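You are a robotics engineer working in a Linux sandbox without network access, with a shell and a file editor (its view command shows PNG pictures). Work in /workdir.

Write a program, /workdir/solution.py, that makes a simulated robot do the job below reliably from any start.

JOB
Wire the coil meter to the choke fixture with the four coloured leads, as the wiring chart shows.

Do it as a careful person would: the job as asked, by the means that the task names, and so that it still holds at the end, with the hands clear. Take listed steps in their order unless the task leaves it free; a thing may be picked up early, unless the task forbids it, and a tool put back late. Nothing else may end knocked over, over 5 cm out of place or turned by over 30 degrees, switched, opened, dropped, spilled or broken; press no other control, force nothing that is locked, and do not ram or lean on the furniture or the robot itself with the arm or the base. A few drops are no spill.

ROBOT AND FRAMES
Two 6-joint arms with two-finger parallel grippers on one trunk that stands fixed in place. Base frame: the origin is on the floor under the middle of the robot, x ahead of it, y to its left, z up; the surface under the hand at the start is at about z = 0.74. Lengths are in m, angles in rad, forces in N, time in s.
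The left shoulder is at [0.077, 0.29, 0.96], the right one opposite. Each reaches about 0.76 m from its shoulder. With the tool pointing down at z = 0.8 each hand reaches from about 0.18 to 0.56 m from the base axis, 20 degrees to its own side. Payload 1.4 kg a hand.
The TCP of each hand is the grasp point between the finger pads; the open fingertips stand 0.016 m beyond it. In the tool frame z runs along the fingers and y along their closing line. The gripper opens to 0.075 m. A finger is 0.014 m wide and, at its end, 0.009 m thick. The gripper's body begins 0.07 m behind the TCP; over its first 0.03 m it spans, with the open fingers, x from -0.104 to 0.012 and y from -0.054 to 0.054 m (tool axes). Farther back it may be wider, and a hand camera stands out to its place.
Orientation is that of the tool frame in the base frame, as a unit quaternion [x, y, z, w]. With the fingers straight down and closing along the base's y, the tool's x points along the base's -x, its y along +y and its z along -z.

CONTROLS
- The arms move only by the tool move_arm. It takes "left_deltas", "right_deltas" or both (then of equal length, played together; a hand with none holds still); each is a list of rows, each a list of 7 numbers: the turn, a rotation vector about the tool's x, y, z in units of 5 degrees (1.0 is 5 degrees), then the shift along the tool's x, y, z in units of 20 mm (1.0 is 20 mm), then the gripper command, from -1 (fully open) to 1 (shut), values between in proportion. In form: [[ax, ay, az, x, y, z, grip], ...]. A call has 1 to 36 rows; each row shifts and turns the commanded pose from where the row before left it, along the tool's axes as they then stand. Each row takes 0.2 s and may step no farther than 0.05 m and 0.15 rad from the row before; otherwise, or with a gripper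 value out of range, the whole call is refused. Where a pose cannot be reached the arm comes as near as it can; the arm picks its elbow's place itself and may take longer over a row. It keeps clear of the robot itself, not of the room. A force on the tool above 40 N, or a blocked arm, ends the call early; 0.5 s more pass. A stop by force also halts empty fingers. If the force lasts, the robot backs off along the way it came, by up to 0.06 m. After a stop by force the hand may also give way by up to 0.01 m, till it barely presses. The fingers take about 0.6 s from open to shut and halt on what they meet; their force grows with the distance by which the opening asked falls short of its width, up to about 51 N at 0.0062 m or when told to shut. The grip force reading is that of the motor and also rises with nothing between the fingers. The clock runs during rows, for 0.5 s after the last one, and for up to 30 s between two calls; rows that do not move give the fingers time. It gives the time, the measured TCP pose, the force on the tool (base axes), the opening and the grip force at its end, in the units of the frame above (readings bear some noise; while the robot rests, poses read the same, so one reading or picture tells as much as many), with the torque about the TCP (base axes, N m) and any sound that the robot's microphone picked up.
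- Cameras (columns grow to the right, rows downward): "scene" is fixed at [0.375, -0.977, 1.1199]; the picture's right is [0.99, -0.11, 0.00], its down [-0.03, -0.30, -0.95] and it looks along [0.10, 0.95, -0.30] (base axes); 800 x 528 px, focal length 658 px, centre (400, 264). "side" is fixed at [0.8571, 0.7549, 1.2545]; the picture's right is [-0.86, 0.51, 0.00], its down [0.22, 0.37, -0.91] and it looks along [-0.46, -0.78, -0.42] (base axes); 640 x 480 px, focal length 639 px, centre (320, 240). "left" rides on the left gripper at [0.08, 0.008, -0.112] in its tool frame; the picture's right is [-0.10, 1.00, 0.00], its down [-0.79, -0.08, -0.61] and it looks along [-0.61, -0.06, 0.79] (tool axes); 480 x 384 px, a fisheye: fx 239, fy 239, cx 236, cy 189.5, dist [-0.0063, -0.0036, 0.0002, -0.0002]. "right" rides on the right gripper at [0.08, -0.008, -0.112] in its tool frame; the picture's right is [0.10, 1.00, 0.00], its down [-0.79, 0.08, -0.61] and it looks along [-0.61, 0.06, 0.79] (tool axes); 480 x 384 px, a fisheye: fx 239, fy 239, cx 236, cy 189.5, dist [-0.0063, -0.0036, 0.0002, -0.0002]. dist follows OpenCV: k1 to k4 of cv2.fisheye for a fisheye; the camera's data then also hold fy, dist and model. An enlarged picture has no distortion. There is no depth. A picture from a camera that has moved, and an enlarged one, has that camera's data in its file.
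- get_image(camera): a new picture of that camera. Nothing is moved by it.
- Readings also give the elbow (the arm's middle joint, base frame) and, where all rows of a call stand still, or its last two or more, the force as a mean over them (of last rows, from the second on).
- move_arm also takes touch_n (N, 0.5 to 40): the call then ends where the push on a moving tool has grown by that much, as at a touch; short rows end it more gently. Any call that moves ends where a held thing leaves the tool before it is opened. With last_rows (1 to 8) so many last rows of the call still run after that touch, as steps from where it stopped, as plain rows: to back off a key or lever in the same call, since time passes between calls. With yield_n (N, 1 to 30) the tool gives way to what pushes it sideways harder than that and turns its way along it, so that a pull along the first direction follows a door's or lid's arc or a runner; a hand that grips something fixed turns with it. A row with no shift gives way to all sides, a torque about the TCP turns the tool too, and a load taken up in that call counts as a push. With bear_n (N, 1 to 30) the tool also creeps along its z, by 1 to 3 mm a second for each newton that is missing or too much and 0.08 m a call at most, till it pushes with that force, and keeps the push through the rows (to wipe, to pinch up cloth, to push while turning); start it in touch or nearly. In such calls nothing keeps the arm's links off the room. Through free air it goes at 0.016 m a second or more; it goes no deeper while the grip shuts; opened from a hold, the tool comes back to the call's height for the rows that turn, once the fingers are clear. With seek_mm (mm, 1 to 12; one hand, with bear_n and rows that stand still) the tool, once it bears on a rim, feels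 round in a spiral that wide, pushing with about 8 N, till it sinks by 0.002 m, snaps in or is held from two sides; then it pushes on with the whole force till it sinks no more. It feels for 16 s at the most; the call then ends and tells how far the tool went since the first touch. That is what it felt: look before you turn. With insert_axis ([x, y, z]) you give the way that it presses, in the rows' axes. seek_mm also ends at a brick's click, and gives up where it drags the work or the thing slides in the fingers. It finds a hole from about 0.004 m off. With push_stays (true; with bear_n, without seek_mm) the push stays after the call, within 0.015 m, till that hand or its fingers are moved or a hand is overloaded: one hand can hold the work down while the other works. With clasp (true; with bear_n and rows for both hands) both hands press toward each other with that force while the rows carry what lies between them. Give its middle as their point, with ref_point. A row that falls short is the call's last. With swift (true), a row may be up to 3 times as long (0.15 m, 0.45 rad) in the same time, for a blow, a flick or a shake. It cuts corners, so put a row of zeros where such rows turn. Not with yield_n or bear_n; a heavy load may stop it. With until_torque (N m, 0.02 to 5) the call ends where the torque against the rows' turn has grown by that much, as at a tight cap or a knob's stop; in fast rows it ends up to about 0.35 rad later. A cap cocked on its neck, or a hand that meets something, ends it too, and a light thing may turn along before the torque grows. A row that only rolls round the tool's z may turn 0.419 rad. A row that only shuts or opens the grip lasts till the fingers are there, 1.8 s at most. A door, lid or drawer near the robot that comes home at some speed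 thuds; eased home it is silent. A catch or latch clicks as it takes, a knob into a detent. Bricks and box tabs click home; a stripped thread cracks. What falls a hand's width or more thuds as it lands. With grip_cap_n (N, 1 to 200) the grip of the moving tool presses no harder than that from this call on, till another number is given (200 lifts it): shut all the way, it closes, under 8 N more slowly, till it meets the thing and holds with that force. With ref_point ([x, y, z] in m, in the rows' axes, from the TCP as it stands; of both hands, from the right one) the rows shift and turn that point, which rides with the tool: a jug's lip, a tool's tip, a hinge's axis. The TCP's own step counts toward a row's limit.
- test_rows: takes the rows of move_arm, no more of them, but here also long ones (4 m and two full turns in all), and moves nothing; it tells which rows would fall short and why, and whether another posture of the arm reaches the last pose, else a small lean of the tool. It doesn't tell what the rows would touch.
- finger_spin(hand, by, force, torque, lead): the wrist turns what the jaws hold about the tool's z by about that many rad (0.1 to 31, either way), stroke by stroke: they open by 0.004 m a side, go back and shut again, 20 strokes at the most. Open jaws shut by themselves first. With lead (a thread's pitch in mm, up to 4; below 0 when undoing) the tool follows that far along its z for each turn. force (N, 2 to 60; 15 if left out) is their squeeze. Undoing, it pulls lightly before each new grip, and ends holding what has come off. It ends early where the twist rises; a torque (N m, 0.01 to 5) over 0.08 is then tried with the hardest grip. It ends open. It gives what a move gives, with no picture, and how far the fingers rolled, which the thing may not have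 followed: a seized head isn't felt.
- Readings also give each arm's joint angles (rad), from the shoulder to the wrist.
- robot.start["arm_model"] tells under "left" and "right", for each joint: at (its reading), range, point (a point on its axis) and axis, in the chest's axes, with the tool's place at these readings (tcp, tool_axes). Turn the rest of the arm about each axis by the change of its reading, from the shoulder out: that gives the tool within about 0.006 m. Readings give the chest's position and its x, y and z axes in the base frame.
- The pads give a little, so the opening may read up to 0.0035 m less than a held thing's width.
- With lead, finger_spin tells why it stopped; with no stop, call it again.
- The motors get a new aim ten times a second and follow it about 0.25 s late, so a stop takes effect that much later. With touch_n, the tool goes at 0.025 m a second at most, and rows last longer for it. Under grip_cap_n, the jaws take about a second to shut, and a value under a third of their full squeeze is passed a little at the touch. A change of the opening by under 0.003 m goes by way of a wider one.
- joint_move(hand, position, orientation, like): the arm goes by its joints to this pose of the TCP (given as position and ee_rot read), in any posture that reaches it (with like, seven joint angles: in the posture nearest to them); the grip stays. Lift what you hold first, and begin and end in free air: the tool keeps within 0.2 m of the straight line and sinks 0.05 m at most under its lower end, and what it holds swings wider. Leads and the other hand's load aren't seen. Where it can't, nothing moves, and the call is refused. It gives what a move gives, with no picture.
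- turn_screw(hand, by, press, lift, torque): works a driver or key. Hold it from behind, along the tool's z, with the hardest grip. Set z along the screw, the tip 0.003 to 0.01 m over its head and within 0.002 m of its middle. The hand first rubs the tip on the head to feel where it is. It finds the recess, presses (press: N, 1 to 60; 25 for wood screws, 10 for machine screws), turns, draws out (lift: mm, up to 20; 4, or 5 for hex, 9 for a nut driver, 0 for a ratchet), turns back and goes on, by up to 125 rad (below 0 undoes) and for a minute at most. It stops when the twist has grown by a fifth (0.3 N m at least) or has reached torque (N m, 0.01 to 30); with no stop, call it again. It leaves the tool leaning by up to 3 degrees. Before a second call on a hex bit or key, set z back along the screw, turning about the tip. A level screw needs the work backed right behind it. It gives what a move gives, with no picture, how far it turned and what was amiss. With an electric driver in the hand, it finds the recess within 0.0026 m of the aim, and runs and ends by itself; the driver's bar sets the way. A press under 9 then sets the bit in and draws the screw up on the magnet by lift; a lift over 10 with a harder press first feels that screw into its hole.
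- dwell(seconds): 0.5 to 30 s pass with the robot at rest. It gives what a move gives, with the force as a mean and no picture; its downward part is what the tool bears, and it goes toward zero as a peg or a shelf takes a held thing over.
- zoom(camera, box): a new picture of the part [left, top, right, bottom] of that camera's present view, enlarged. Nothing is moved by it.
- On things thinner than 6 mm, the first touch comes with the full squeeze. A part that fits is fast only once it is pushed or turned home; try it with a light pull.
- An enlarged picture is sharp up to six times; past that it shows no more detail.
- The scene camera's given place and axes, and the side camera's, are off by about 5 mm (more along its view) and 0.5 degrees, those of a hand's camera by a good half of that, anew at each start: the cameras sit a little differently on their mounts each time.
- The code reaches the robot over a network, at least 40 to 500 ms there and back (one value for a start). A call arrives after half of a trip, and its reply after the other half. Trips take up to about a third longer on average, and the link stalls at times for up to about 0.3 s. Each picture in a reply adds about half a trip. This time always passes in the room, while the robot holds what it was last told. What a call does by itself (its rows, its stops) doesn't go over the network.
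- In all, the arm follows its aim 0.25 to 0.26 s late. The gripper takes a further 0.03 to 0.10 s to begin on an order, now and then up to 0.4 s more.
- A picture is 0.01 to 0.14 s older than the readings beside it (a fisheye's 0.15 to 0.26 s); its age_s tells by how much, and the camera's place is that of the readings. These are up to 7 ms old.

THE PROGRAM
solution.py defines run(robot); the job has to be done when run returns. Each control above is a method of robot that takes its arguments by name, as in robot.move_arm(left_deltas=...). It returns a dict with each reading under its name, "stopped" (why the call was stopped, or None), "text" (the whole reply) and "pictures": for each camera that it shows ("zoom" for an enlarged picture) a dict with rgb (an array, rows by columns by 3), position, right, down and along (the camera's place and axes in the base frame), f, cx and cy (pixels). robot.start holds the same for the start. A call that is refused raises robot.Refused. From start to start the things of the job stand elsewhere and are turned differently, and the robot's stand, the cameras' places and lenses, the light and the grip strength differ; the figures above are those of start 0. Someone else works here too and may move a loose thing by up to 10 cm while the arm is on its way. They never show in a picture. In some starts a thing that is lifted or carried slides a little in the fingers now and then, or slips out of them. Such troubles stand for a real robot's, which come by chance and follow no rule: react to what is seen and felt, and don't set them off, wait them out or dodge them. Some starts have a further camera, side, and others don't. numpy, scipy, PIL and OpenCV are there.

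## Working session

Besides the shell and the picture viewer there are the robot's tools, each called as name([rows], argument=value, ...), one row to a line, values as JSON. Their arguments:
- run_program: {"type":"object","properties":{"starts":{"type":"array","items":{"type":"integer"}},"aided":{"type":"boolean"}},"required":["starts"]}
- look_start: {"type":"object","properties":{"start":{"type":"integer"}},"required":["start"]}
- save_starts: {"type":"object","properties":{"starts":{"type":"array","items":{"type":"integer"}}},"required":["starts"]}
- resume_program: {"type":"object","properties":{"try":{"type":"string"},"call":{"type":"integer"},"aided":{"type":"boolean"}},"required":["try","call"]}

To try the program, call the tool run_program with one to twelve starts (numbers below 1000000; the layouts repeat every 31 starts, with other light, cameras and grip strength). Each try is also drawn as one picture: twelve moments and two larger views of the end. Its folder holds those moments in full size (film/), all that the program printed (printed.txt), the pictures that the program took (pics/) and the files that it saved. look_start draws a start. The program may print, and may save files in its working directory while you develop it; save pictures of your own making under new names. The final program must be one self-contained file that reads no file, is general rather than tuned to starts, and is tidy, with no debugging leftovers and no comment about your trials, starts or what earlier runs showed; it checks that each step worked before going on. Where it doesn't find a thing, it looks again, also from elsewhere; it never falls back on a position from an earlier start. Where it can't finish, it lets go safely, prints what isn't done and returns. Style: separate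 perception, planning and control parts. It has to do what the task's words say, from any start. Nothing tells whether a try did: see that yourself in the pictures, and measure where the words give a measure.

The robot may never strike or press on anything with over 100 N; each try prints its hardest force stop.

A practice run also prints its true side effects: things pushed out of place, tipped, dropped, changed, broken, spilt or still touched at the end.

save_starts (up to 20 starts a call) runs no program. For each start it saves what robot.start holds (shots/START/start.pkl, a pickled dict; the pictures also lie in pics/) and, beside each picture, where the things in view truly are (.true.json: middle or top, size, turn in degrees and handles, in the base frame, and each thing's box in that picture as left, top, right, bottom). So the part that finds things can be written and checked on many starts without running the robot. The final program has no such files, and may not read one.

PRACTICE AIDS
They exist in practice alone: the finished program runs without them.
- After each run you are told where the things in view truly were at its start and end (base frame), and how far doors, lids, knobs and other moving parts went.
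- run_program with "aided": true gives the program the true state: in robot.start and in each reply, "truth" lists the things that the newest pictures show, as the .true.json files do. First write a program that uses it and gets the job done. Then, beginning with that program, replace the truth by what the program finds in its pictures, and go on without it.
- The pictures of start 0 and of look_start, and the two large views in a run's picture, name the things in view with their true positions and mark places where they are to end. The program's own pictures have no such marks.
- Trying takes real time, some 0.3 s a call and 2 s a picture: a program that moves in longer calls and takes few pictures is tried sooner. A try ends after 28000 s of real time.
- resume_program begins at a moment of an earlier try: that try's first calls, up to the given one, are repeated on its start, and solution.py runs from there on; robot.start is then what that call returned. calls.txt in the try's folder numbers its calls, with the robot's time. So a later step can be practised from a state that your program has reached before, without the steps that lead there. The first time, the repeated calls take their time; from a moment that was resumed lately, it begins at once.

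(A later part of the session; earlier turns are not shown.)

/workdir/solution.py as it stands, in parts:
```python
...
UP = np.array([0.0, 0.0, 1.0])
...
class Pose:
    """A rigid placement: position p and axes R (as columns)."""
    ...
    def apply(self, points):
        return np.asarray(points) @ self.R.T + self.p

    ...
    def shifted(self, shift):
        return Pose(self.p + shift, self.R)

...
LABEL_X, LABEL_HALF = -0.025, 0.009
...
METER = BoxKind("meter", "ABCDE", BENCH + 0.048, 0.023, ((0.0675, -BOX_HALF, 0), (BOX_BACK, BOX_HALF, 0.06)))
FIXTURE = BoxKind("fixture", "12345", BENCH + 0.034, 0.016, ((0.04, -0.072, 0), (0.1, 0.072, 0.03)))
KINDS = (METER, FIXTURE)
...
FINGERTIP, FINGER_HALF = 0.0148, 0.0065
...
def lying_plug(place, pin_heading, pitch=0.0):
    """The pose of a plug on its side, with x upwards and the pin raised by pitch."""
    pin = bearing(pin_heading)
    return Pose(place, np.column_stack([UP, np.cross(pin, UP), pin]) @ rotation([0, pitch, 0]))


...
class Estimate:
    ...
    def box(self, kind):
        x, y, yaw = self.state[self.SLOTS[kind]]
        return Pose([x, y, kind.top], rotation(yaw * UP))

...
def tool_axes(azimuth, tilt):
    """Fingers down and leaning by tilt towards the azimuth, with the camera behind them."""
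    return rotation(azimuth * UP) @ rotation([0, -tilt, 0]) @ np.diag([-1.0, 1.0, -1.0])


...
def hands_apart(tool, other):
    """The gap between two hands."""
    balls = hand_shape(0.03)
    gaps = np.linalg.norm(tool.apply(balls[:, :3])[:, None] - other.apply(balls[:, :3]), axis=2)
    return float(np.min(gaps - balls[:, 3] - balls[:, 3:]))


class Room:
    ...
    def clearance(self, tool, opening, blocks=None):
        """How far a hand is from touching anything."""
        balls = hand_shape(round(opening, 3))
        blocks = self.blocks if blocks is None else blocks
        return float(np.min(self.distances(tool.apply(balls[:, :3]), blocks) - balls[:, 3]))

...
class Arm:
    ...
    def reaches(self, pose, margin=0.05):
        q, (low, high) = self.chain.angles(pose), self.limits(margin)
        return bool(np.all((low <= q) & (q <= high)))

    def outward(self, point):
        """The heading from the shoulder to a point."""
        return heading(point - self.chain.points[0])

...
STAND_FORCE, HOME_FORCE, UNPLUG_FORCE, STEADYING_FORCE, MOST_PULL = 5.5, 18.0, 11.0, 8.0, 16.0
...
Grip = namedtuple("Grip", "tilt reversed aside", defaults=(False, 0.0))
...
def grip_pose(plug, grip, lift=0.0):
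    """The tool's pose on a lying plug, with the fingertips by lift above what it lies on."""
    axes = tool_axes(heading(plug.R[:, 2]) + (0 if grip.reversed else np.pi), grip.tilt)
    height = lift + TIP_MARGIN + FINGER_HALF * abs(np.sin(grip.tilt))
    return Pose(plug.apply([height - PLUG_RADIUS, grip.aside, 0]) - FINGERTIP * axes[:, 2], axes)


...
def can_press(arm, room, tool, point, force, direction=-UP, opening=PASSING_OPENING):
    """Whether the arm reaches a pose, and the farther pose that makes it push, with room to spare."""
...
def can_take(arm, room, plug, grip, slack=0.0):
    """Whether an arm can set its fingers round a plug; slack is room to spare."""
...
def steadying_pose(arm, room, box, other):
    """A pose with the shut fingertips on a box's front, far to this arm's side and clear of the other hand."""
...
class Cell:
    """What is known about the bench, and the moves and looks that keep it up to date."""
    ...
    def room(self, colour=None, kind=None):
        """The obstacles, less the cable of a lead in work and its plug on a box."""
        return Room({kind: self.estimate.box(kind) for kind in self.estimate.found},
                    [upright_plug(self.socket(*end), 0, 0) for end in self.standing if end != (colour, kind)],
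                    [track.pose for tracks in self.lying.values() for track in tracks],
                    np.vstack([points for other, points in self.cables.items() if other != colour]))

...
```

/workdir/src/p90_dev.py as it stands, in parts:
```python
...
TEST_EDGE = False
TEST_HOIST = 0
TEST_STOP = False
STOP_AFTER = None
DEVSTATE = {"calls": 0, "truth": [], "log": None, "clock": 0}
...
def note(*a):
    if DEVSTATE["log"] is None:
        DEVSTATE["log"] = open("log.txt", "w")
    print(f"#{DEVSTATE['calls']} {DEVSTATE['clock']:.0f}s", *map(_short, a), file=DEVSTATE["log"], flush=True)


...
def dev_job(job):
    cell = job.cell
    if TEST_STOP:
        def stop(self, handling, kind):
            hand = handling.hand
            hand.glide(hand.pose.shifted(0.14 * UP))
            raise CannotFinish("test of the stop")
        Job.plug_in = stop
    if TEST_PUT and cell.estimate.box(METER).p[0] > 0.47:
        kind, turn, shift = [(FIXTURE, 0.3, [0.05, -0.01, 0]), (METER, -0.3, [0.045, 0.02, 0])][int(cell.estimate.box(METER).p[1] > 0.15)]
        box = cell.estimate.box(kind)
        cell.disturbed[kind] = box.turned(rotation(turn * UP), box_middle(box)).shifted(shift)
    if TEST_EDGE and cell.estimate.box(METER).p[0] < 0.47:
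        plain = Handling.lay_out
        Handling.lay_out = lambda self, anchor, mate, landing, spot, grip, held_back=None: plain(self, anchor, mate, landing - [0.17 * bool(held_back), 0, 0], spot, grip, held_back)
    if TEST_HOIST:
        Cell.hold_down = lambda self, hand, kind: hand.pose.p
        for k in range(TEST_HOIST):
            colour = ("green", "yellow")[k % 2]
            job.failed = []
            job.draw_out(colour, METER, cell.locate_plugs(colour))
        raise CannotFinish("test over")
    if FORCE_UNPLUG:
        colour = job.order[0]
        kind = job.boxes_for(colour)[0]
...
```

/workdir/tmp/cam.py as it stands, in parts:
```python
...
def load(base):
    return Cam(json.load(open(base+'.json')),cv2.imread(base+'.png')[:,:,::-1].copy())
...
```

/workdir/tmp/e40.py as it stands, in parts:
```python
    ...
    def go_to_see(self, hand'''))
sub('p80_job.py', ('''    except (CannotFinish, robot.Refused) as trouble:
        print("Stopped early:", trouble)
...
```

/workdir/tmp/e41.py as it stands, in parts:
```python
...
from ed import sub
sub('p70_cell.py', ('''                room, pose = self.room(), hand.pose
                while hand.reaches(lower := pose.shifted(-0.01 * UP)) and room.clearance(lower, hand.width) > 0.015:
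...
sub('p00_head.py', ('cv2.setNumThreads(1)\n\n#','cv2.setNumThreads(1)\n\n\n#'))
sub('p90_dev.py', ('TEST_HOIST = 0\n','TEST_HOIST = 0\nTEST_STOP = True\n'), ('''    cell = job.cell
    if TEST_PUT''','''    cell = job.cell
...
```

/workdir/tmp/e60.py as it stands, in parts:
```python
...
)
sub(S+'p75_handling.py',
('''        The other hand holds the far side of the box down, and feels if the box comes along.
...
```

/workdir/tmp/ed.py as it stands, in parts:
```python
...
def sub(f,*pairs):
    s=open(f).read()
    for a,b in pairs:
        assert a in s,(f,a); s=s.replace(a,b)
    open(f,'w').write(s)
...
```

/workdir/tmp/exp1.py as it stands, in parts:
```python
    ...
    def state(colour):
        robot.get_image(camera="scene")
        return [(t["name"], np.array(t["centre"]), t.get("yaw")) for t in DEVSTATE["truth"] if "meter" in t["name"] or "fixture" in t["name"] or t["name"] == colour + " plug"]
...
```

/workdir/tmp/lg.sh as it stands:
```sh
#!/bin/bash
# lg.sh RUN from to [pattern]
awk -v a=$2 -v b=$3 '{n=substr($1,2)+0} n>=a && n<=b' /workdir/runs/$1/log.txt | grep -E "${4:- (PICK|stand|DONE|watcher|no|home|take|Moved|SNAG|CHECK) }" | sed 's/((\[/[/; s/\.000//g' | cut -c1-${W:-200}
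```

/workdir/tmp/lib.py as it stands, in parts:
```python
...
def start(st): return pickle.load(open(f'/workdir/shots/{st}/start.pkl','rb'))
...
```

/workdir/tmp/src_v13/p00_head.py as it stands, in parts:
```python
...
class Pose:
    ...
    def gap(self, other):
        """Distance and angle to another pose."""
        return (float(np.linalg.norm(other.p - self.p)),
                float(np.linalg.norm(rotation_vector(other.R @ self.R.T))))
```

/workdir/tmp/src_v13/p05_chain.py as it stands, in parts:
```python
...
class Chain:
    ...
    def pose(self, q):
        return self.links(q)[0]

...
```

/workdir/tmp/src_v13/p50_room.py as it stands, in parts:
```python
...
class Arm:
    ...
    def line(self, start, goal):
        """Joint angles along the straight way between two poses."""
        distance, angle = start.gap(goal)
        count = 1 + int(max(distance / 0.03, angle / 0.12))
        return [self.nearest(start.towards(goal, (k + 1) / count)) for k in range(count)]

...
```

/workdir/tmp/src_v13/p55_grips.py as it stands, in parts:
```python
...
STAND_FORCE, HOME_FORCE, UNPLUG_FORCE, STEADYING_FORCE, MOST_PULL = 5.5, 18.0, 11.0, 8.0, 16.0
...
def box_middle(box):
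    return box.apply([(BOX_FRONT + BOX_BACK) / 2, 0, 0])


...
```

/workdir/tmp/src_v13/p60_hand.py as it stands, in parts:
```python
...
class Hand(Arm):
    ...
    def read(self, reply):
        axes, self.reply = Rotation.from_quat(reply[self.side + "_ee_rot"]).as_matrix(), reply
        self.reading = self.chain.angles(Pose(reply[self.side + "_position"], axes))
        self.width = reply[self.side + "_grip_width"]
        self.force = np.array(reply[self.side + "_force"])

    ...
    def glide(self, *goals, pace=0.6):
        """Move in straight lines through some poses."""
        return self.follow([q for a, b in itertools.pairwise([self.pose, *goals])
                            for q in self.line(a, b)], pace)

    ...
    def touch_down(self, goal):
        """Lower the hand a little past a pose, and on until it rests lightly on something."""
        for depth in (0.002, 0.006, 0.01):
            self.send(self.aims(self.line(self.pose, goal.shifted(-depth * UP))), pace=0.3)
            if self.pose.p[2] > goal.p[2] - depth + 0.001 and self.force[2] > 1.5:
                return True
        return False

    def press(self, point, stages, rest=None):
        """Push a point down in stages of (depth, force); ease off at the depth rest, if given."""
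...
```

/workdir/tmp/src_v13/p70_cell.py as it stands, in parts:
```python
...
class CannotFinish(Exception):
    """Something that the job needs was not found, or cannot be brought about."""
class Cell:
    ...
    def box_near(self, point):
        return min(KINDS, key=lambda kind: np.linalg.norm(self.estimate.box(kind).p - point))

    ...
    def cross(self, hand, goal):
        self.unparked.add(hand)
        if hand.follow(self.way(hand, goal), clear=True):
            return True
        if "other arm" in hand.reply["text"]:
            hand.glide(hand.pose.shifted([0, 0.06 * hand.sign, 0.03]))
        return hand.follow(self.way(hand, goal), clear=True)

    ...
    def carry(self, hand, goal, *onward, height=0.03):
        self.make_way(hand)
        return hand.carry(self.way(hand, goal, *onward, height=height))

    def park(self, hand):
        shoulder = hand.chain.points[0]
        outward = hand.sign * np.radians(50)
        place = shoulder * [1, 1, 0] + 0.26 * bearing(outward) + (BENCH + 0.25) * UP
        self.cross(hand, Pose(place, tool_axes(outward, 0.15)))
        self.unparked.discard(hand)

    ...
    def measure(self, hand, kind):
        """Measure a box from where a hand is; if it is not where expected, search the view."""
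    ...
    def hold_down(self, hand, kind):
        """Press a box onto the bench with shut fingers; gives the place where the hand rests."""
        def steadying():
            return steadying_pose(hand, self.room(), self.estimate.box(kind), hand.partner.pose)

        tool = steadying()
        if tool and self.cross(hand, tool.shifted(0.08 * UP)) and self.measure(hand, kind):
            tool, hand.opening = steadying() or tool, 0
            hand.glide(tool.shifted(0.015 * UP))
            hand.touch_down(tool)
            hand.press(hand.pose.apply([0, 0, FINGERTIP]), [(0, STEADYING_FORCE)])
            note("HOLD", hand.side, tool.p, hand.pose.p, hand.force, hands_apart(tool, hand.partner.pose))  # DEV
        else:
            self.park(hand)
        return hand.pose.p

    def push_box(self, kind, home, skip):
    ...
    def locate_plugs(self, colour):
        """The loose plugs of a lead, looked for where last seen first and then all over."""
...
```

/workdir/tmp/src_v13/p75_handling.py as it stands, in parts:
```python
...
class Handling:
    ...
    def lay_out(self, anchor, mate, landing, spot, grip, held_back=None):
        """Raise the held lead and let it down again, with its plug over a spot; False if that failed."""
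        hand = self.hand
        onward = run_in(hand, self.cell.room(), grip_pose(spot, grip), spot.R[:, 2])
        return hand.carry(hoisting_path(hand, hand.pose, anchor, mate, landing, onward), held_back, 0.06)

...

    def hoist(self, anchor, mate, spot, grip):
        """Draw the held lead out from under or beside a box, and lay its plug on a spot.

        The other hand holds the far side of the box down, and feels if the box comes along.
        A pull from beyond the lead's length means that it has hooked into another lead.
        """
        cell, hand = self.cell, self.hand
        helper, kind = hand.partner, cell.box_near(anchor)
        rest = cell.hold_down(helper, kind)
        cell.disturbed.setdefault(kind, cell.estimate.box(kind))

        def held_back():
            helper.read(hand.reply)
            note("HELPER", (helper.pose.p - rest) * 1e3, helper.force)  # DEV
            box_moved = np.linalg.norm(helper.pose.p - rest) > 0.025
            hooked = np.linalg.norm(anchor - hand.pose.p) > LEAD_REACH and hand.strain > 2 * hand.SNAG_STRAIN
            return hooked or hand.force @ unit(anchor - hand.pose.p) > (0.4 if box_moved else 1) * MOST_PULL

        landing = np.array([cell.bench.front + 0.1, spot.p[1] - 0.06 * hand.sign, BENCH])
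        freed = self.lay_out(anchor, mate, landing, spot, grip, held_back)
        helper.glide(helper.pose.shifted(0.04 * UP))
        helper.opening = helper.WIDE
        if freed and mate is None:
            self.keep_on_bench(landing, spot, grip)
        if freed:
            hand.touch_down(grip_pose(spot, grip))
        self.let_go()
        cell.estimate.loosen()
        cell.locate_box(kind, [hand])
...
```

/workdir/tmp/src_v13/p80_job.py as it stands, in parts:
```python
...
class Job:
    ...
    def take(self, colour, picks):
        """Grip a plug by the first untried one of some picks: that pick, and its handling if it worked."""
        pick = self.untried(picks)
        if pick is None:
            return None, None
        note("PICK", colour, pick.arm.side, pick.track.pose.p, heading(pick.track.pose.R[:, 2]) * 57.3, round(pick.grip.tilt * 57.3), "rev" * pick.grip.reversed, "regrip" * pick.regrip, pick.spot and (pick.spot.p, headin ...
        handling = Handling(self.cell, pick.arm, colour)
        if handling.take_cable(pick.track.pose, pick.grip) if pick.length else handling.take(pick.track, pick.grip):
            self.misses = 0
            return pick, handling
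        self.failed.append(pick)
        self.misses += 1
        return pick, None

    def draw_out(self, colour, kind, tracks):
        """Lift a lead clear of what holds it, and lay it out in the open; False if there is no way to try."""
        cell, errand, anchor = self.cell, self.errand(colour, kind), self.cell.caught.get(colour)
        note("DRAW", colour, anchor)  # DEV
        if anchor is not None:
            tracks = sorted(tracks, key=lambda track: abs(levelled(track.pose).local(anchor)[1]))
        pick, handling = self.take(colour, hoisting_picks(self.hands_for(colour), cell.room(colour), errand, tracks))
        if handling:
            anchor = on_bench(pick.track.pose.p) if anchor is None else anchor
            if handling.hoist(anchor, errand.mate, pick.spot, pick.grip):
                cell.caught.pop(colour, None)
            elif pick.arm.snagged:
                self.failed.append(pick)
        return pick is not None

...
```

View /workdir/tmp/a.png

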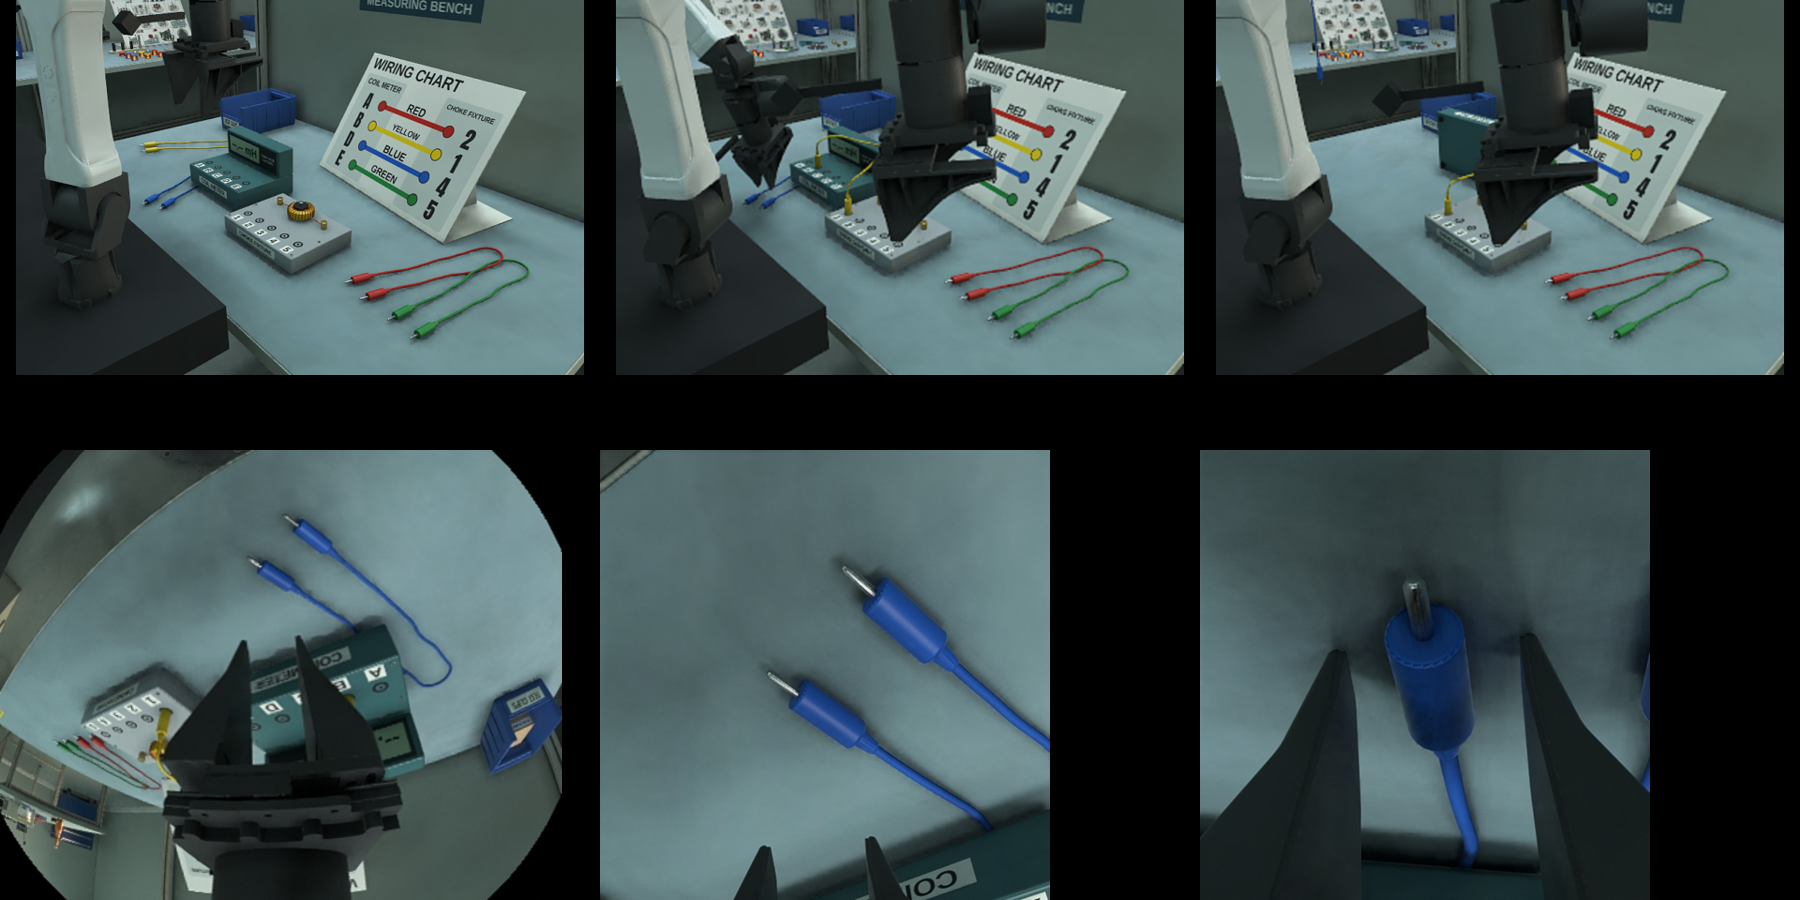

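```bash
cd /workdir; for d in runs/03[4-8]_start*; do [ -f $d/log.txt ] || continue; n=$(grep -c " DRAW " $d/log.txt); u=$(grep -c " UNPLUG " $d/log.txt); h=$(grep -c " HOLD " $d/log.txt); s=${d##*start}; [ $((n+u)) -gt 0 ] && echo "$d lay $((s%31)) draw $n unplug $u hold $h: $(grep " HOLD " $d/log.txt | awk '{printf "%s ", $NF}')"; done; W=170 tmp/lg.sh 037_start13 125 160 " (PICK|DRAW|TUG|HOLD|go_to_see) "; sed -n 1,400p runs/040_start169/calls.txt | grep -v -E "zoom|get_image|move_arm$" | head
```

```text
runs/034_start102 lay 9 draw 1 unplug 0 hold 1: 0.108 
runs/034_start107 lay 14 draw 3 unplug 0 hold 2: 0.078 0.170 
runs/034_start108 lay 15 draw 9 unplug 1 hold 5: 0.057 0.300 0.293 0.231 0.080 
runs/034_start111 lay 18 draw 2 unplug 1 hold 2: 0.113 0.349 
runs/034_start113 lay 20 draw 2 unplug 1 hold 2: 0.098 0.135 
runs/034_start117 lay 24 draw 4 unplug 0 hold 4: 0.090 0.092 0.287 0.183 
runs/034_start122 lay 29 draw 1 unplug 1 hold 1: 0.053 
runs/034_start94 lay 1 draw 10 unplug 0 hold 9: 0.093 0.171 0.263 0.276 0.188 0.282 0.284 0.283 0.316 
runs/034_start96 lay 3 draw 5 unplug 3 hold 4: 0.107 0.302 0.295 0.307 
runs/034_start97 lay 4 draw 2 unplug 1 hold 2: 0.163 0.316 
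runs/034_start98 lay 5 draw 1 unplug 0 hold 1: 0.105 
runs/035_start15 lay 15 draw 4 unplug 0 hold 0: 
runs/035_start21 lay 21 draw 4 unplug 0 hold 0: 
runs/035_start3 lay 3 draw 4 unplug 0 hold 0: 
runs/035_start9 lay 9 draw 4 unplug 0 hold 0: 
runs/036_start125 lay 1 draw 13 unplug 0 hold 9: 0.093 0.141 0.156 0.139 0.262 0.155 0.337 0.243 0.210 
runs/036_start127 lay 3 draw 1 unplug 0 hold 1: 0.107 
runs/036_start128 lay 4 draw 1 unplug 0 hold 1: 0.162 
runs/036_start129 lay 5 draw 1 unplug 0 hold 1: 0.103 
runs/036_start131 lay 7 draw 1 unplug 0 hold 0: 
runs/036_start133 lay 9 draw 11 unplug 0 hold 1: 0.107 
runs/036_start138 lay 14 draw 4 unplug 0 hold 4: 0.077 0.072 0.051 0.170 
runs/036_start139 lay 15 draw 1 unplug 0 hold 1: 0.090 
runs/036_start142 lay 18 draw 6 unplug 1 hold 6: 0.112 0.286 0.279 0.235 0.251 0.234 
runs/036_start144 lay 20 draw 2 unplug 2 hold 2: 0.101 0.131 
runs/036_start148 lay 24 draw 3 unplug 0 hold 3: 0.091 0.091 0.186 
runs/036_start153 lay 29 draw 1 unplug 0 hold 1: 0.054 
runs/037_start13 lay 13 draw 1 unplug 0 hold 0: 
runs/038_start156 lay 1 draw 1 unplug 0 hold 1: 0.091 
runs/038_start158 lay 3 draw 1 unplug 1 hold 1: 0.106 
runs/038_start159 lay 4 draw 1 unplug 0 hold 1: 0.163 
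runs/038_start160 lay 5 draw 1 unplug 0 hold 1: 0.104 
runs/038_start161 lay 6 draw 1 unplug 0 hold 1: 0.075 
runs/038_start162 lay 7 draw 2 unplug 1 hold 2: 0.046 0.196 
runs/038_start164 lay 9 draw 1 unplug 0 hold 1: 0.108 
#127 206s DRAW blue [0.416 0.132 0.740]
#127 206s PICK blue left [0.306 0.089 0.745] -155.5 24   ([0.340 0.377 0.746] 180.0) [0.301 0.081 0.746] -66.0 90) ([0.319 0.041 0.747] -66.0 90))
```

View /workdir/runs/040_start169/film.png

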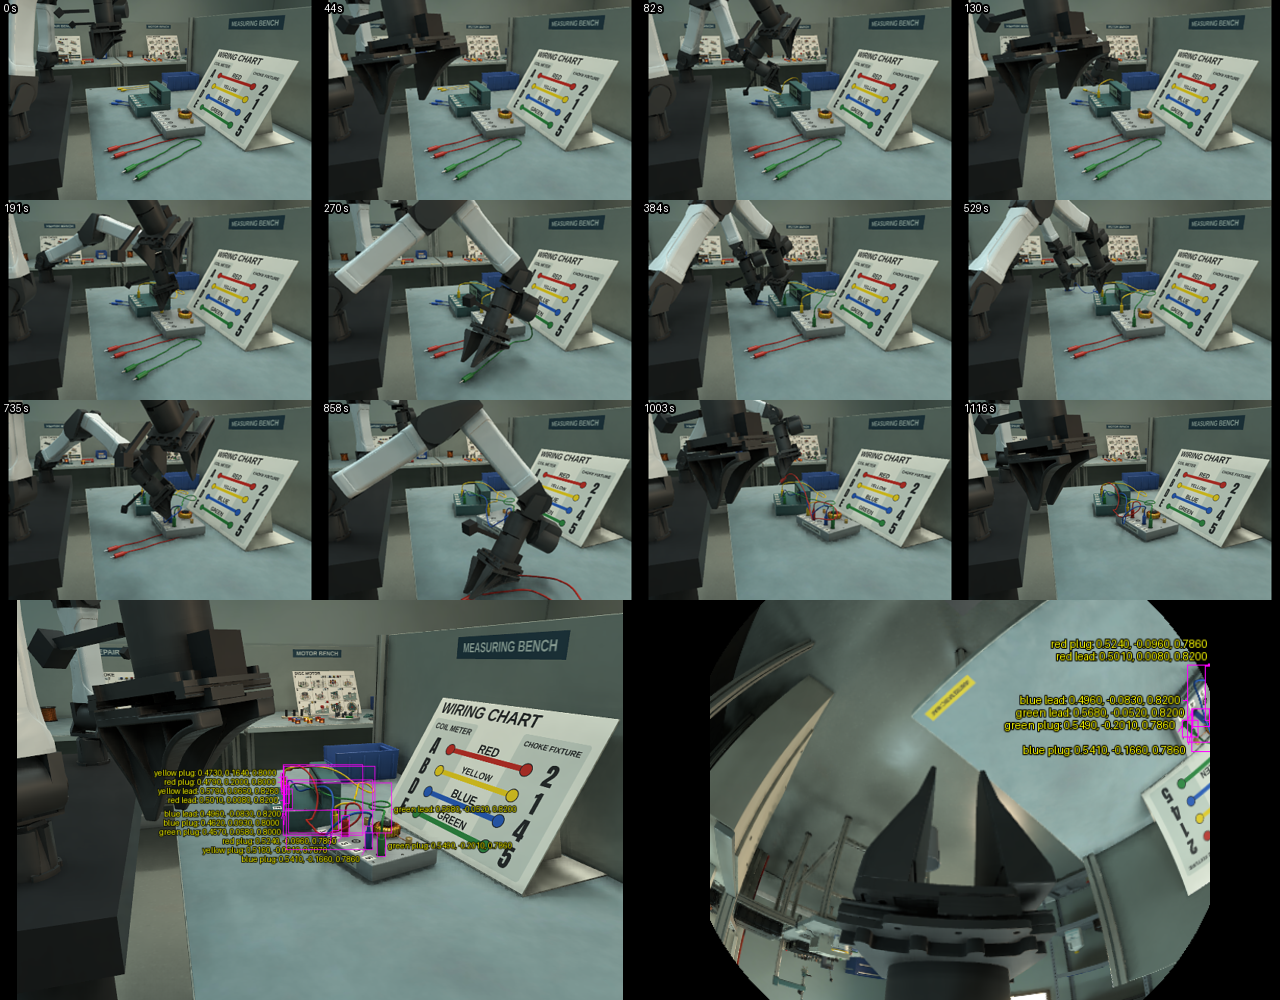

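```bash
cd /workdir; sed -n '/ DRAW /,$p' runs/037_start13/log.txt | grep -vE " (sight|observe) " | cut -c1-190 | head -60; ls shots | tr '\n' ' '
```

```text
#127 206s DRAW blue [0.416 0.132 0.740]
#127 206s PICK blue left [0.306 0.089 0.745] -155.5 24   ([0.340 0.377 0.746] 180.0) (([0.301 0.081 0.746] -66.0 90) ([0.319 0.041 0.747] -66.0 90))
#129 216s play left 25 [0.228 0.496 0.988] strain 4.1 F (0.100 -0.500 -0.800) w 0.030 
0 1 10 11 12 13 14 15 16 17 18 19 2 20 21 22 23 24 25 26 27 28 29 3 30 4 45 5 51 55 6 7 8 9 
```

```bash
cd /workdir; cat > tmp/steady.py <<'EOF'
import sys,pickle,itertools,numpy as np
sys.path.insert(0,'/workdir')
np.set_printoptions(precision=3,suppress=True)
from solution import *
class R: pass
r=R(); r.start=pickle.load(open('/workdir/shots/13/start.pkl','rb'))
cell=Cell(r)
e=cell.estimate
e.state[12:15]=0.453,0.015,0; e.state[15:18]=0.395,-0.216,0; e.found=set(KINDS)
cell.wiring={'red':{METER:0,FIXTURE:1},'yellow':{METER:1,FIXTURE:0},'blue':{METER:3,FIXTURE:3},'green':{METER:4,FIXTURE:4}}
cell.standing={('yellow',METER):0,('yellow',FIXTURE):0}
L,Rr=cell.hands; room=cell.room(); box=e.box(METER)
for p in ([0.319,0.041,0.7465],[0.301,0.081,0.7465]):
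  for tilt in (24,12,0,34):
    plug=lying_plug(p,np.radians(-156)); other=grip_pose(plug,Grip(np.radians(tilt)))
    print(p,tilt,'take',can_take(L,room,plug,Grip(np.radians(tilt)),0.003),'steady',steadying_pose(Rr,room,box,other) is not None)
    if tilt==24:
      for aside, t, share in itertools.product((0.085, 0.054, 0.018), np.radians([25, 35, 45]), (1, 0.6)):
        point = box.apply([0.8 * LABEL_X, Rr.sign * aside, 0])
        axes = tool_axes(share * Rr.outward(point), t)
        tool = Pose(point + FINGER_HALF * np.sin(t) * UP - FINGERTIP * axes[:, 2], axes)
        print('   ',aside,round(np.degrees(t)),share,[round(hands_apart(tool.shifted(up * UP), other),3) for up in (0, 0.08)],can_press(Rr, room, tool.shifted(0.005 * UP), point, STEADYING_FORCE),Rr.reaches(tool),round(room.clearance(tool.shifted(0.005*UP),0.026),4))
EOF
python tmp/steady.py
```

```text
[0.319, 0.041, 0.7465] 24 take True steady False
    0.085 25 1 [0.03, 0.064] True True 0.0043
    0.085 25 0.6 [0.024, 0.06] True True 0.0043
    0.085 35 1 [0.034, 0.06] True True 0.0042
    0.085 35 0.6 [0.021, 0.051] True True 0.0042
    0.085 45 1 [0.035, 0.058] True True 0.0042
    0.085 45 0.6 [0.02, 0.045] True True 0.0042
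    0.054 25 1 [0.005, 0.042] True True 0.0043
    0.054 25 0.6 [-0.004, 0.039] True True 0.0043
    0.054 35 1 [0.007, 0.041] True True 0.0042
    0.054 35 0.6 [-0.005, 0.034] True True 0.0042
    0.054 45 1 [0.011, 0.038] True True 0.0042
    0.054 45 0.6 [-0.006, 0.025] True True 0.0042
    0.018 25 1 [-0.022, 0.019] True True 0.0043
    0.018 25 0.6 [-0.032, 0.018] True True 0.0043
    0.018 35 1 [-0.019, 0.017] True True 0.0042
    0.018 35 0.6 [-0.031, 0.014] True True 0.0042
    0.018 45 1 [-0.017, 0.015] True True 0.0042
    0.018 45 0.6 [-0.037, 0.008] True True 0.0042
[0.319, 0.041, 0.7465] 12 take True steady False
[0.319, 0.041, 0.7465] 0 take True steady False
[0.319, 0.041, 0.7465] 34 take False steady False
[0.301, 0.081, 0.7465] 24 take False steady True
    0.085 25 1 [0.072, 0.105] True True 0.0043
    0.085 25 0.6 [0.066, 0.098] True True 0.0043
    0.085 35 1 [0.075, 0.102] True True 0.0042
    0.085 35 0.6 [0.064, 0.092] True True 0.0042
    0.085 45 1 [0.078, 0.101] True True 0.0042
    0.085 45 0.6 [0.063, 0.087] True True 0.0042
    0.054 25 1 [0.046, 0.084] True True 0.0043
    0.054 25 0.6 [0.038, 0.077] True True 0.0043
    0.054 35 1 [0.049, 0.082] True True 0.0042
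    0.054 35 0.6 [0.038, 0.071] True True 0.0042
    0.054 45 1 [0.052, 0.08] True True 0.0042
    0.054 45 0.6 [0.036, 0.065] True True 0.0042
    0.018 25 1 [0.019, 0.057] True True 0.0043
    0.018 25 0.6 [0.007, 0.052] True True 0.0043
    0.018 35 1 [0.019, 0.056] True True 0.0042
    0.018 35 0.6 [0.007, 0.049] True True 0.0042
    0.018 45 1 [0.023, 0.055] True True 0.0042
    0.018 45 0.6 [0.006, 0.042] True True 0.0042
[0.301, 0.081, 0.7465] 12 take True steady True
[0.301, 0.081, 0.7465] 0 take True steady True
[0.301, 0.081, 0.7465] 34 take False steady True
```

```bash
cd /workdir; cat > tmp/unheld.py <<'EOF'
import glob,re,numpy as np
for f in sorted(glob.glob('runs/03[2-8]_start*/log.txt')):
    if '035' in f: continue
    cur=None; out=[]
    for l in open(f):
        w=l.split()
        if len(w)<3: continue
        if w[2] in('DRAW','UNPLUG'): cur=dict(kind=w[2],col=w[3],at=w[0],anch=' '.join(w[4:7])[:22],held=False,F=[],snag=False); out.append(cur)
        elif cur and w[2]=='HOLD': cur['held']=True
        elif cur and w[2]=='TUG':
            v=re.findall(r'\[([^\]]*)\]',l); F=np.array(v[1].split(),float); cur['F'].append(np.linalg.norm(F)*(F[2]<0))
        elif cur and w[2]=='SNAG' and cur['F']: cur['snag']=True; cur=None
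        elif cur and w[2] in('END',): cur=None
    for c in out:
        if c['F'] and not c['held']: print(f[5:17],c['at'],c['kind'],c['col'],c['anch'],'snag' if c['snag'] else '',np.round(sorted(c['F'])[::-1][:5],1))
EOF
python tmp/unheld.py; python - <<'EOF'
import json,glob
print(glob.glob('/workdir/shots/13/pics/*'))
print(open(glob.glob('/workdir/shots/13/pics/*scene.true.json')[0]).read()[:900])
EOF
```

```text
033_start69/ #152 DRAW blue [0.476 0.120 0.740]  [5.9 4.7 2.3 2.1 1.9]
033_start82/ #276 DRAW blue [0.424 0.164 0.740]  [9.2 8.5 6.7 4.5 3.3]
033_start82/ #417 UNPLUG blue meter (([0.459 0.043  [4.3 4.3 3.1 2.7 2.6]
034_start107 #262 DRAW blue [0.428 0.180 0.740]  [8.3 8.3 6.  4.5 3.3]
034_start108 #493 UNPLUG red fixture (([0.470 -0.08  [5.3 2.7 2.4 2.3 2.2]
034_start111 #400 UNPLUG blue meter (([0.664 0.361  [4.4 4.4 4.3 4.2 4. ]
034_start113 #525 UNPLUG red fixture (([0.331 -0.13  [4.1 3.6 3.  2.8 2.1]
034_start122 #230 UNPLUG red fixture (([0.626 -0.25  [4.7 4.3 4.  3.7 1.9]
034_start96/ #256 UNPLUG blue meter (([0.458 0.023  [4.3 2.8 2.2 1.8 1.6]
034_start96/ #598 UNPLUG red fixture (([0.476 -0.07  [5.5 5.3 5.1 4.8 3.6]
034_start96/ #936 UNPLUG red fixture (([0.476 -0.07  [5.1 3.6 3.3 2.5 2.2]
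034_start97/ #242 UNPLUG red fixture (([0.490 -0.12  [5.3 5.2 4.8 4.5 3.8]
036_start131 #111 DRAW blue [0.476 0.116 0.740]  [3.4 2.8 2.7 2.6 2.6]
036_start133 #491 DRAW blue None snag [8.4 8.2 5.7 5.1 4.9]
036_start133 #533 DRAW blue None snag [11.4  4.3  2.9  2.4  1.7]
036_start133 #869 DRAW yellow None snag [2.4 1.7 1.1 0.  0. ]
036_start133 #924 DRAW yellow [0.415 -0.082 0.740] snag [2.  1.9 1.7 1.5 0.7]
036_start133 #976 DRAW yellow [0.415 -0.082 0.740] snag [2.3 0.  0.  0. ]
036_start142 #533 UNPLUG blue meter (([0.453 0.029  [5.2 4.8 3.4 3.2 2.9]
036_start144 #343 UNPLUG blue meter (([0.459 0.038  [3.4 3.2 2.6 2.4 2.4]
036_start144 #548 UNPLUG blue meter (([0.493 -0.265  [3.7 3.5 3.3 3.2 2.4]
038_start158 #483 UNPLUG red fixture ()  [5.  4.3 3.  2.5 2.4]
038_start162 #320 UNPLUG blue meter ()  [4.9 3.2 2.8 2.5 2.4]
['/workdir/shots/13/pics/000_scene.png', '/workdir/shots/13/pics/000_left.json', '/workdir/shots/13/pics/000_left.png', '/workdir/shots/13/pics/000_side.true.json', '/workdir/shots/13/pics/000_scene.json', '/workdir/shots/13/pics/000_scene.true.json', '/workdir/shots/13/pics/000_right.true.json', '/workdir/shots/13/pics/000_right.png', '/workdir/shots/13/pics/000_left.true.json', '/workdir/shots/13/pics/000_side.json', '/workdir/shots/13/pics/000_right.json', '/workdir/shots/13/pics/000_side.png']
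{"time_s": 0.0, "things": [{"name": "red lead", "centre": [0.57, -0.467, 0.743], "corners": [[0.445, -0.447, 0.746], [0.666, -0.517, 0.747], [0.678, -0.483, 0.744], [0.456, -0.406, 0.746]], "top_z": 0.747, "box": [493, 366, 677, 407]}, {"name": "red plug", "centre": [0.432, -0.397, 0.746], "size": [0.013, 0.013, 0.052], "yaw": -109.0, "tilt": 90, "foot_top_z": [0.739, 0.754], "box": [453, 379, 494, 391]}, {"name": "red plug", "centre": [0.42, -0.44, 0.746], "size": [0.013, 0.013, 0.052], "yaw": -106.0, "tilt": 90, "foot_top_z": [0.739, 0.754], "box": [463, 402, 506, 415]}, {"name": "yellow lead", "centre": [0.571, 0.3, 0.743], "corners": [[0.454, 0.341, 0.746], [0.658, 0.229, 0.742], [0.677, 0.252, 0.742], [0.469, 0.383, 0.746]], "top_z": 0.747, "box": [301, 178, 369, 191]}, {"name": "yellow plug", "centre": [0.444, 0.391, 0.746], "size": [0.013, 0.013, 0.052], "yaw": -109.0, "tilt": 90,
```

```bash
cd /workdir; for f in runs/03[4678]_start*/log.txt; do s=${f#*start}; s=${s%/*}; c=$(grep -m1 " caught " $f | sed 's/array//g; s/.*caught //; s/} .*/}/'); [ "$c" != "{}" ] && echo "lay $((s%31)) $c"; done | sort -k2 -n | cut -c1-130
```

```text
lay 1 {'blue': ([0.496, 0.164, 0.74 ])}
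lay 1 {'blue': ([0.5  , 0.164, 0.74 ])}
lay 1 {'blue': ([0.5  , 0.164, 0.74 ])}
lay 3 {'blue': ([0.484, 0.212, 0.74 ])}
lay 3 {'blue': ([0.488, 0.212, 0.74 ])}
lay 3 {'blue': ([0.488, 0.212, 0.74 ])}
lay 4 {'red': ([ 0.468, -0.272,  0.74 ])}
lay 4 {'red': ([ 0.468, -0.272,  0.74 ])}
lay 4 {'red': ([ 0.472, -0.272,  0.74 ])}
lay 5 {'red': ([ 0.528, -0.224,  0.74 ])}
lay 5 {'red': ([ 0.528, -0.224,  0.74 ])}
lay 5 {'red': ([ 0.528, -0.224,  0.74 ])}
lay 7 {'blue': ([0.476, 0.116, 0.74 ])}
lay 7 {'blue': ([0.476, 0.12 , 0.74 ])}
lay 9 {'red': ([ 0.36 , -0.308,  0.74 ])}
lay 9 {'red': ([ 0.36 , -0.308,  0.74 ])}
lay 9 {'red': ([ 0.364, -0.312,  0.74 ])}
lay 13 {'blue': ([0.416, 0.132, 0.74 ])}
lay 14 {'blue': ([0.424, 0.184, 0.74 ]), 'red': ([ 0.508, -0.2  ,  0.74 ])}
lay 14 {'blue': ([0.428, 0.18 , 0.74 ]), 'red': ([ 0.508, -0.204,  0.74 ])}
lay 15 {'blue': ([0.416, 0.176, 0.74 ]), 'red': ([ 0.4 , -0.22,  0.74])}
lay 15 {'blue': ([0.416, 0.176, 0.74 ])}
lay 18 {'blue': ([0.552, 0.156, 0.74 ])}
lay 18 {'blue': ([0.552, 0.156, 0.74 ])}
lay 20 {'blue': ([0.424, 0.16 , 0.74 ]), 'red': ([ 0.392, -0.264,  0.74 ])}
lay 20 {'blue': ([0.424, 0.164, 0.74 ]), 'red': ([ 0.392, -0.26 ,  0.74 ])}
lay 24 {'blue': ([0.48 , 0.228, 0.74 ]), 'red': ([ 0.46, -0.08,  0.74]), 'green': ([ 0.46 , -0.088,  0.74 ])}
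lay 24 {'blue': ([0.48 , 0.228, 0.74 ]), 'red': ([ 0.464, -0.08 ,  0.74 ]), 'green': ([ 0.464, -0.088,  0.74 ])}
lay 29 {'red': ([ 0.468, -0.172,  0.74 ])}
lay 29 {'red': ([ 0.472, -0.18 ,  0.74 ])}
```

```bash
cd /workdir; cat > tmp/e42.py <<'EOF'
import sys; sys.path.insert(0,'/workdir/tmp')
from ed import sub
sub('p70_cell.py',
('"""Press a box onto the bench with shut fingers; gives the place where the hand rests."""',
 '"""Press a box onto the bench with shut fingers; gives the place where the hand rests, or None."""'),
('''        if tool and self.cross(hand, tool.shifted(0.08 * UP)) and self.measure(hand, kind):
            tool, hand.opening = steadying() or tool, 0
            hand.glide(tool.shifted(0.015 * UP))
            hand.touch_down(tool)
            hand.press(hand.pose.apply([0, 0, FINGERTIP]), [(0, STEADYING_FORCE)])
            note("HOLD", hand.side, tool.p, hand.pose.p, hand.force, hands_apart(tool, hand.partner.pose))  # DEV
        else:
            self.park(hand)
        return hand.pose.p
''','''        if not (tool and self.cross(hand, tool.shifted(0.08 * UP)) and self.measure(hand, kind)):
            note("UNHELD", hand.side, tool and tool.p)  # DEV
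            self.park(hand)
            return None
        tool, hand.opening = steadying() or tool, 0
        hand.glide(tool.shifted(0.015 * UP))
        hand.touch_down(tool)
        hand.press(hand.pose.apply([0, 0, FINGERTIP]), [(0, STEADYING_FORCE)])
        note("HOLD", hand.side, tool.p, hand.pose.p, hand.force, hands_apart(tool, hand.partner.pose))  # DEV
        return hand.pose.p
'''))
sub('p75_handling.py',
('''    def hoist(self, anchor''','''    def step_aside(self, kind):
        """Move the held plug towards this hand's side until the other hand has room to hold a box down."""
        hand, room, box = self.hand, self.cell.room(), self.cell.estimate.box(kind)
        for _ in range(4):
            step = hand.pose.shifted([0, 0.025 * hand.sign, 0.012])
            if steadying_pose(hand.partner, room, box, hand.pose) or room.clearance(step, hand.width) < 0.003:
                break
            note("ASIDE", hand.side, step.p)  # DEV
            if not hand.carry(hand.line(hand.pose, step)):
                break

    def hoist(self, anchor'''),
('''        The other hand holds the far side of the box down, and feels if the box comes along.
''','''        The other hand holds the far side of the box down, and feels if the box comes along;
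        without that, a caught lead is not pulled at all, since it could tip the box over.
'''),
('''        helper, kind = hand.partner, cell.box_near(anchor)
''','''        helper, kind, caught = hand.partner, cell.box_near(anchor), self.colour in cell.caught
        if caught:
            self.step_aside(kind)
'''),
('''            note("HELPER", (helper.pose.p - rest) * 1e3, helper.force)  # DEV
            box_moved = np.linalg.norm(helper.pose.p - rest) > 0.025
''','''            note("HELPER", rest is not None and (helper.pose.p - rest) * 1e3, helper.force)  # DEV
            box_held = rest is not None and np.linalg.norm(helper.pose.p - rest) < 0.025
'''),
('(0.4 if box_moved else 1) * MOST_PULL','(1 if box_held else 0.4) * MOST_PULL'),
('''        freed = self.lay_out(anchor, mate, landing, spot, grip, held_back)
''','''        freed = (hand.holds_plug and (rest is not None or not caught)
                 and self.lay_out(anchor, mate, landing, spot, grip, held_back))
'''))
sub('p80_job.py',('''            elif pick.arm.snagged:
                self.failed.append(pick)''','''            else:
                self.failed.append(pick)'''))
sub('p90_dev.py', ('TEST_HOIST = 0\n','TEST_HOIST = 0\nTEST_DRAW = True\n'), ('''    cell = job.cell
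    if TEST_STOP''','''    cell = job.cell
    if TEST_DRAW:
        import builtins
        inner = int(cell.robot.start["clock"] * 0 + abs(cell.robot.start["left_force"][0]) * 10) % 3 > 0
        if inner and abs(cell.estimate.box(METER).p[1] - 0.015) < 0.02 and cell.estimate.box(FIXTURE).p[0] < 0.42:
            plain = globals()["hoisting_picks"]
            globals()["hoisting_picks"] = lambda arms, room, errand, tracks: plain(arms, room, errand, sorted(tracks, key=lambda t: t.pose.p[1]))
        for colour in [c for c in job.order if c in cell.caught][:1]:
            for k in range(4):
                if colour in cell.caught:
                    job.draw_out(colour, METER, cell.locate_plugs(colour))
        for kind, home in cell.disturbed.items():
            print(kind.name, "moved", box_middle(cell.estimate.box(kind)) - box_middle(home), round(np.degrees(cell.estimate.box(kind).gap(home)[1])), "still caught", list(cell.caught))
        job.undone = lambda: []
        raise CannotFinish("test over")
    if TEST_STOP'''))
EOF
python tmp/e42.py; python tmp/build.py
```

```text
2872 lines
```

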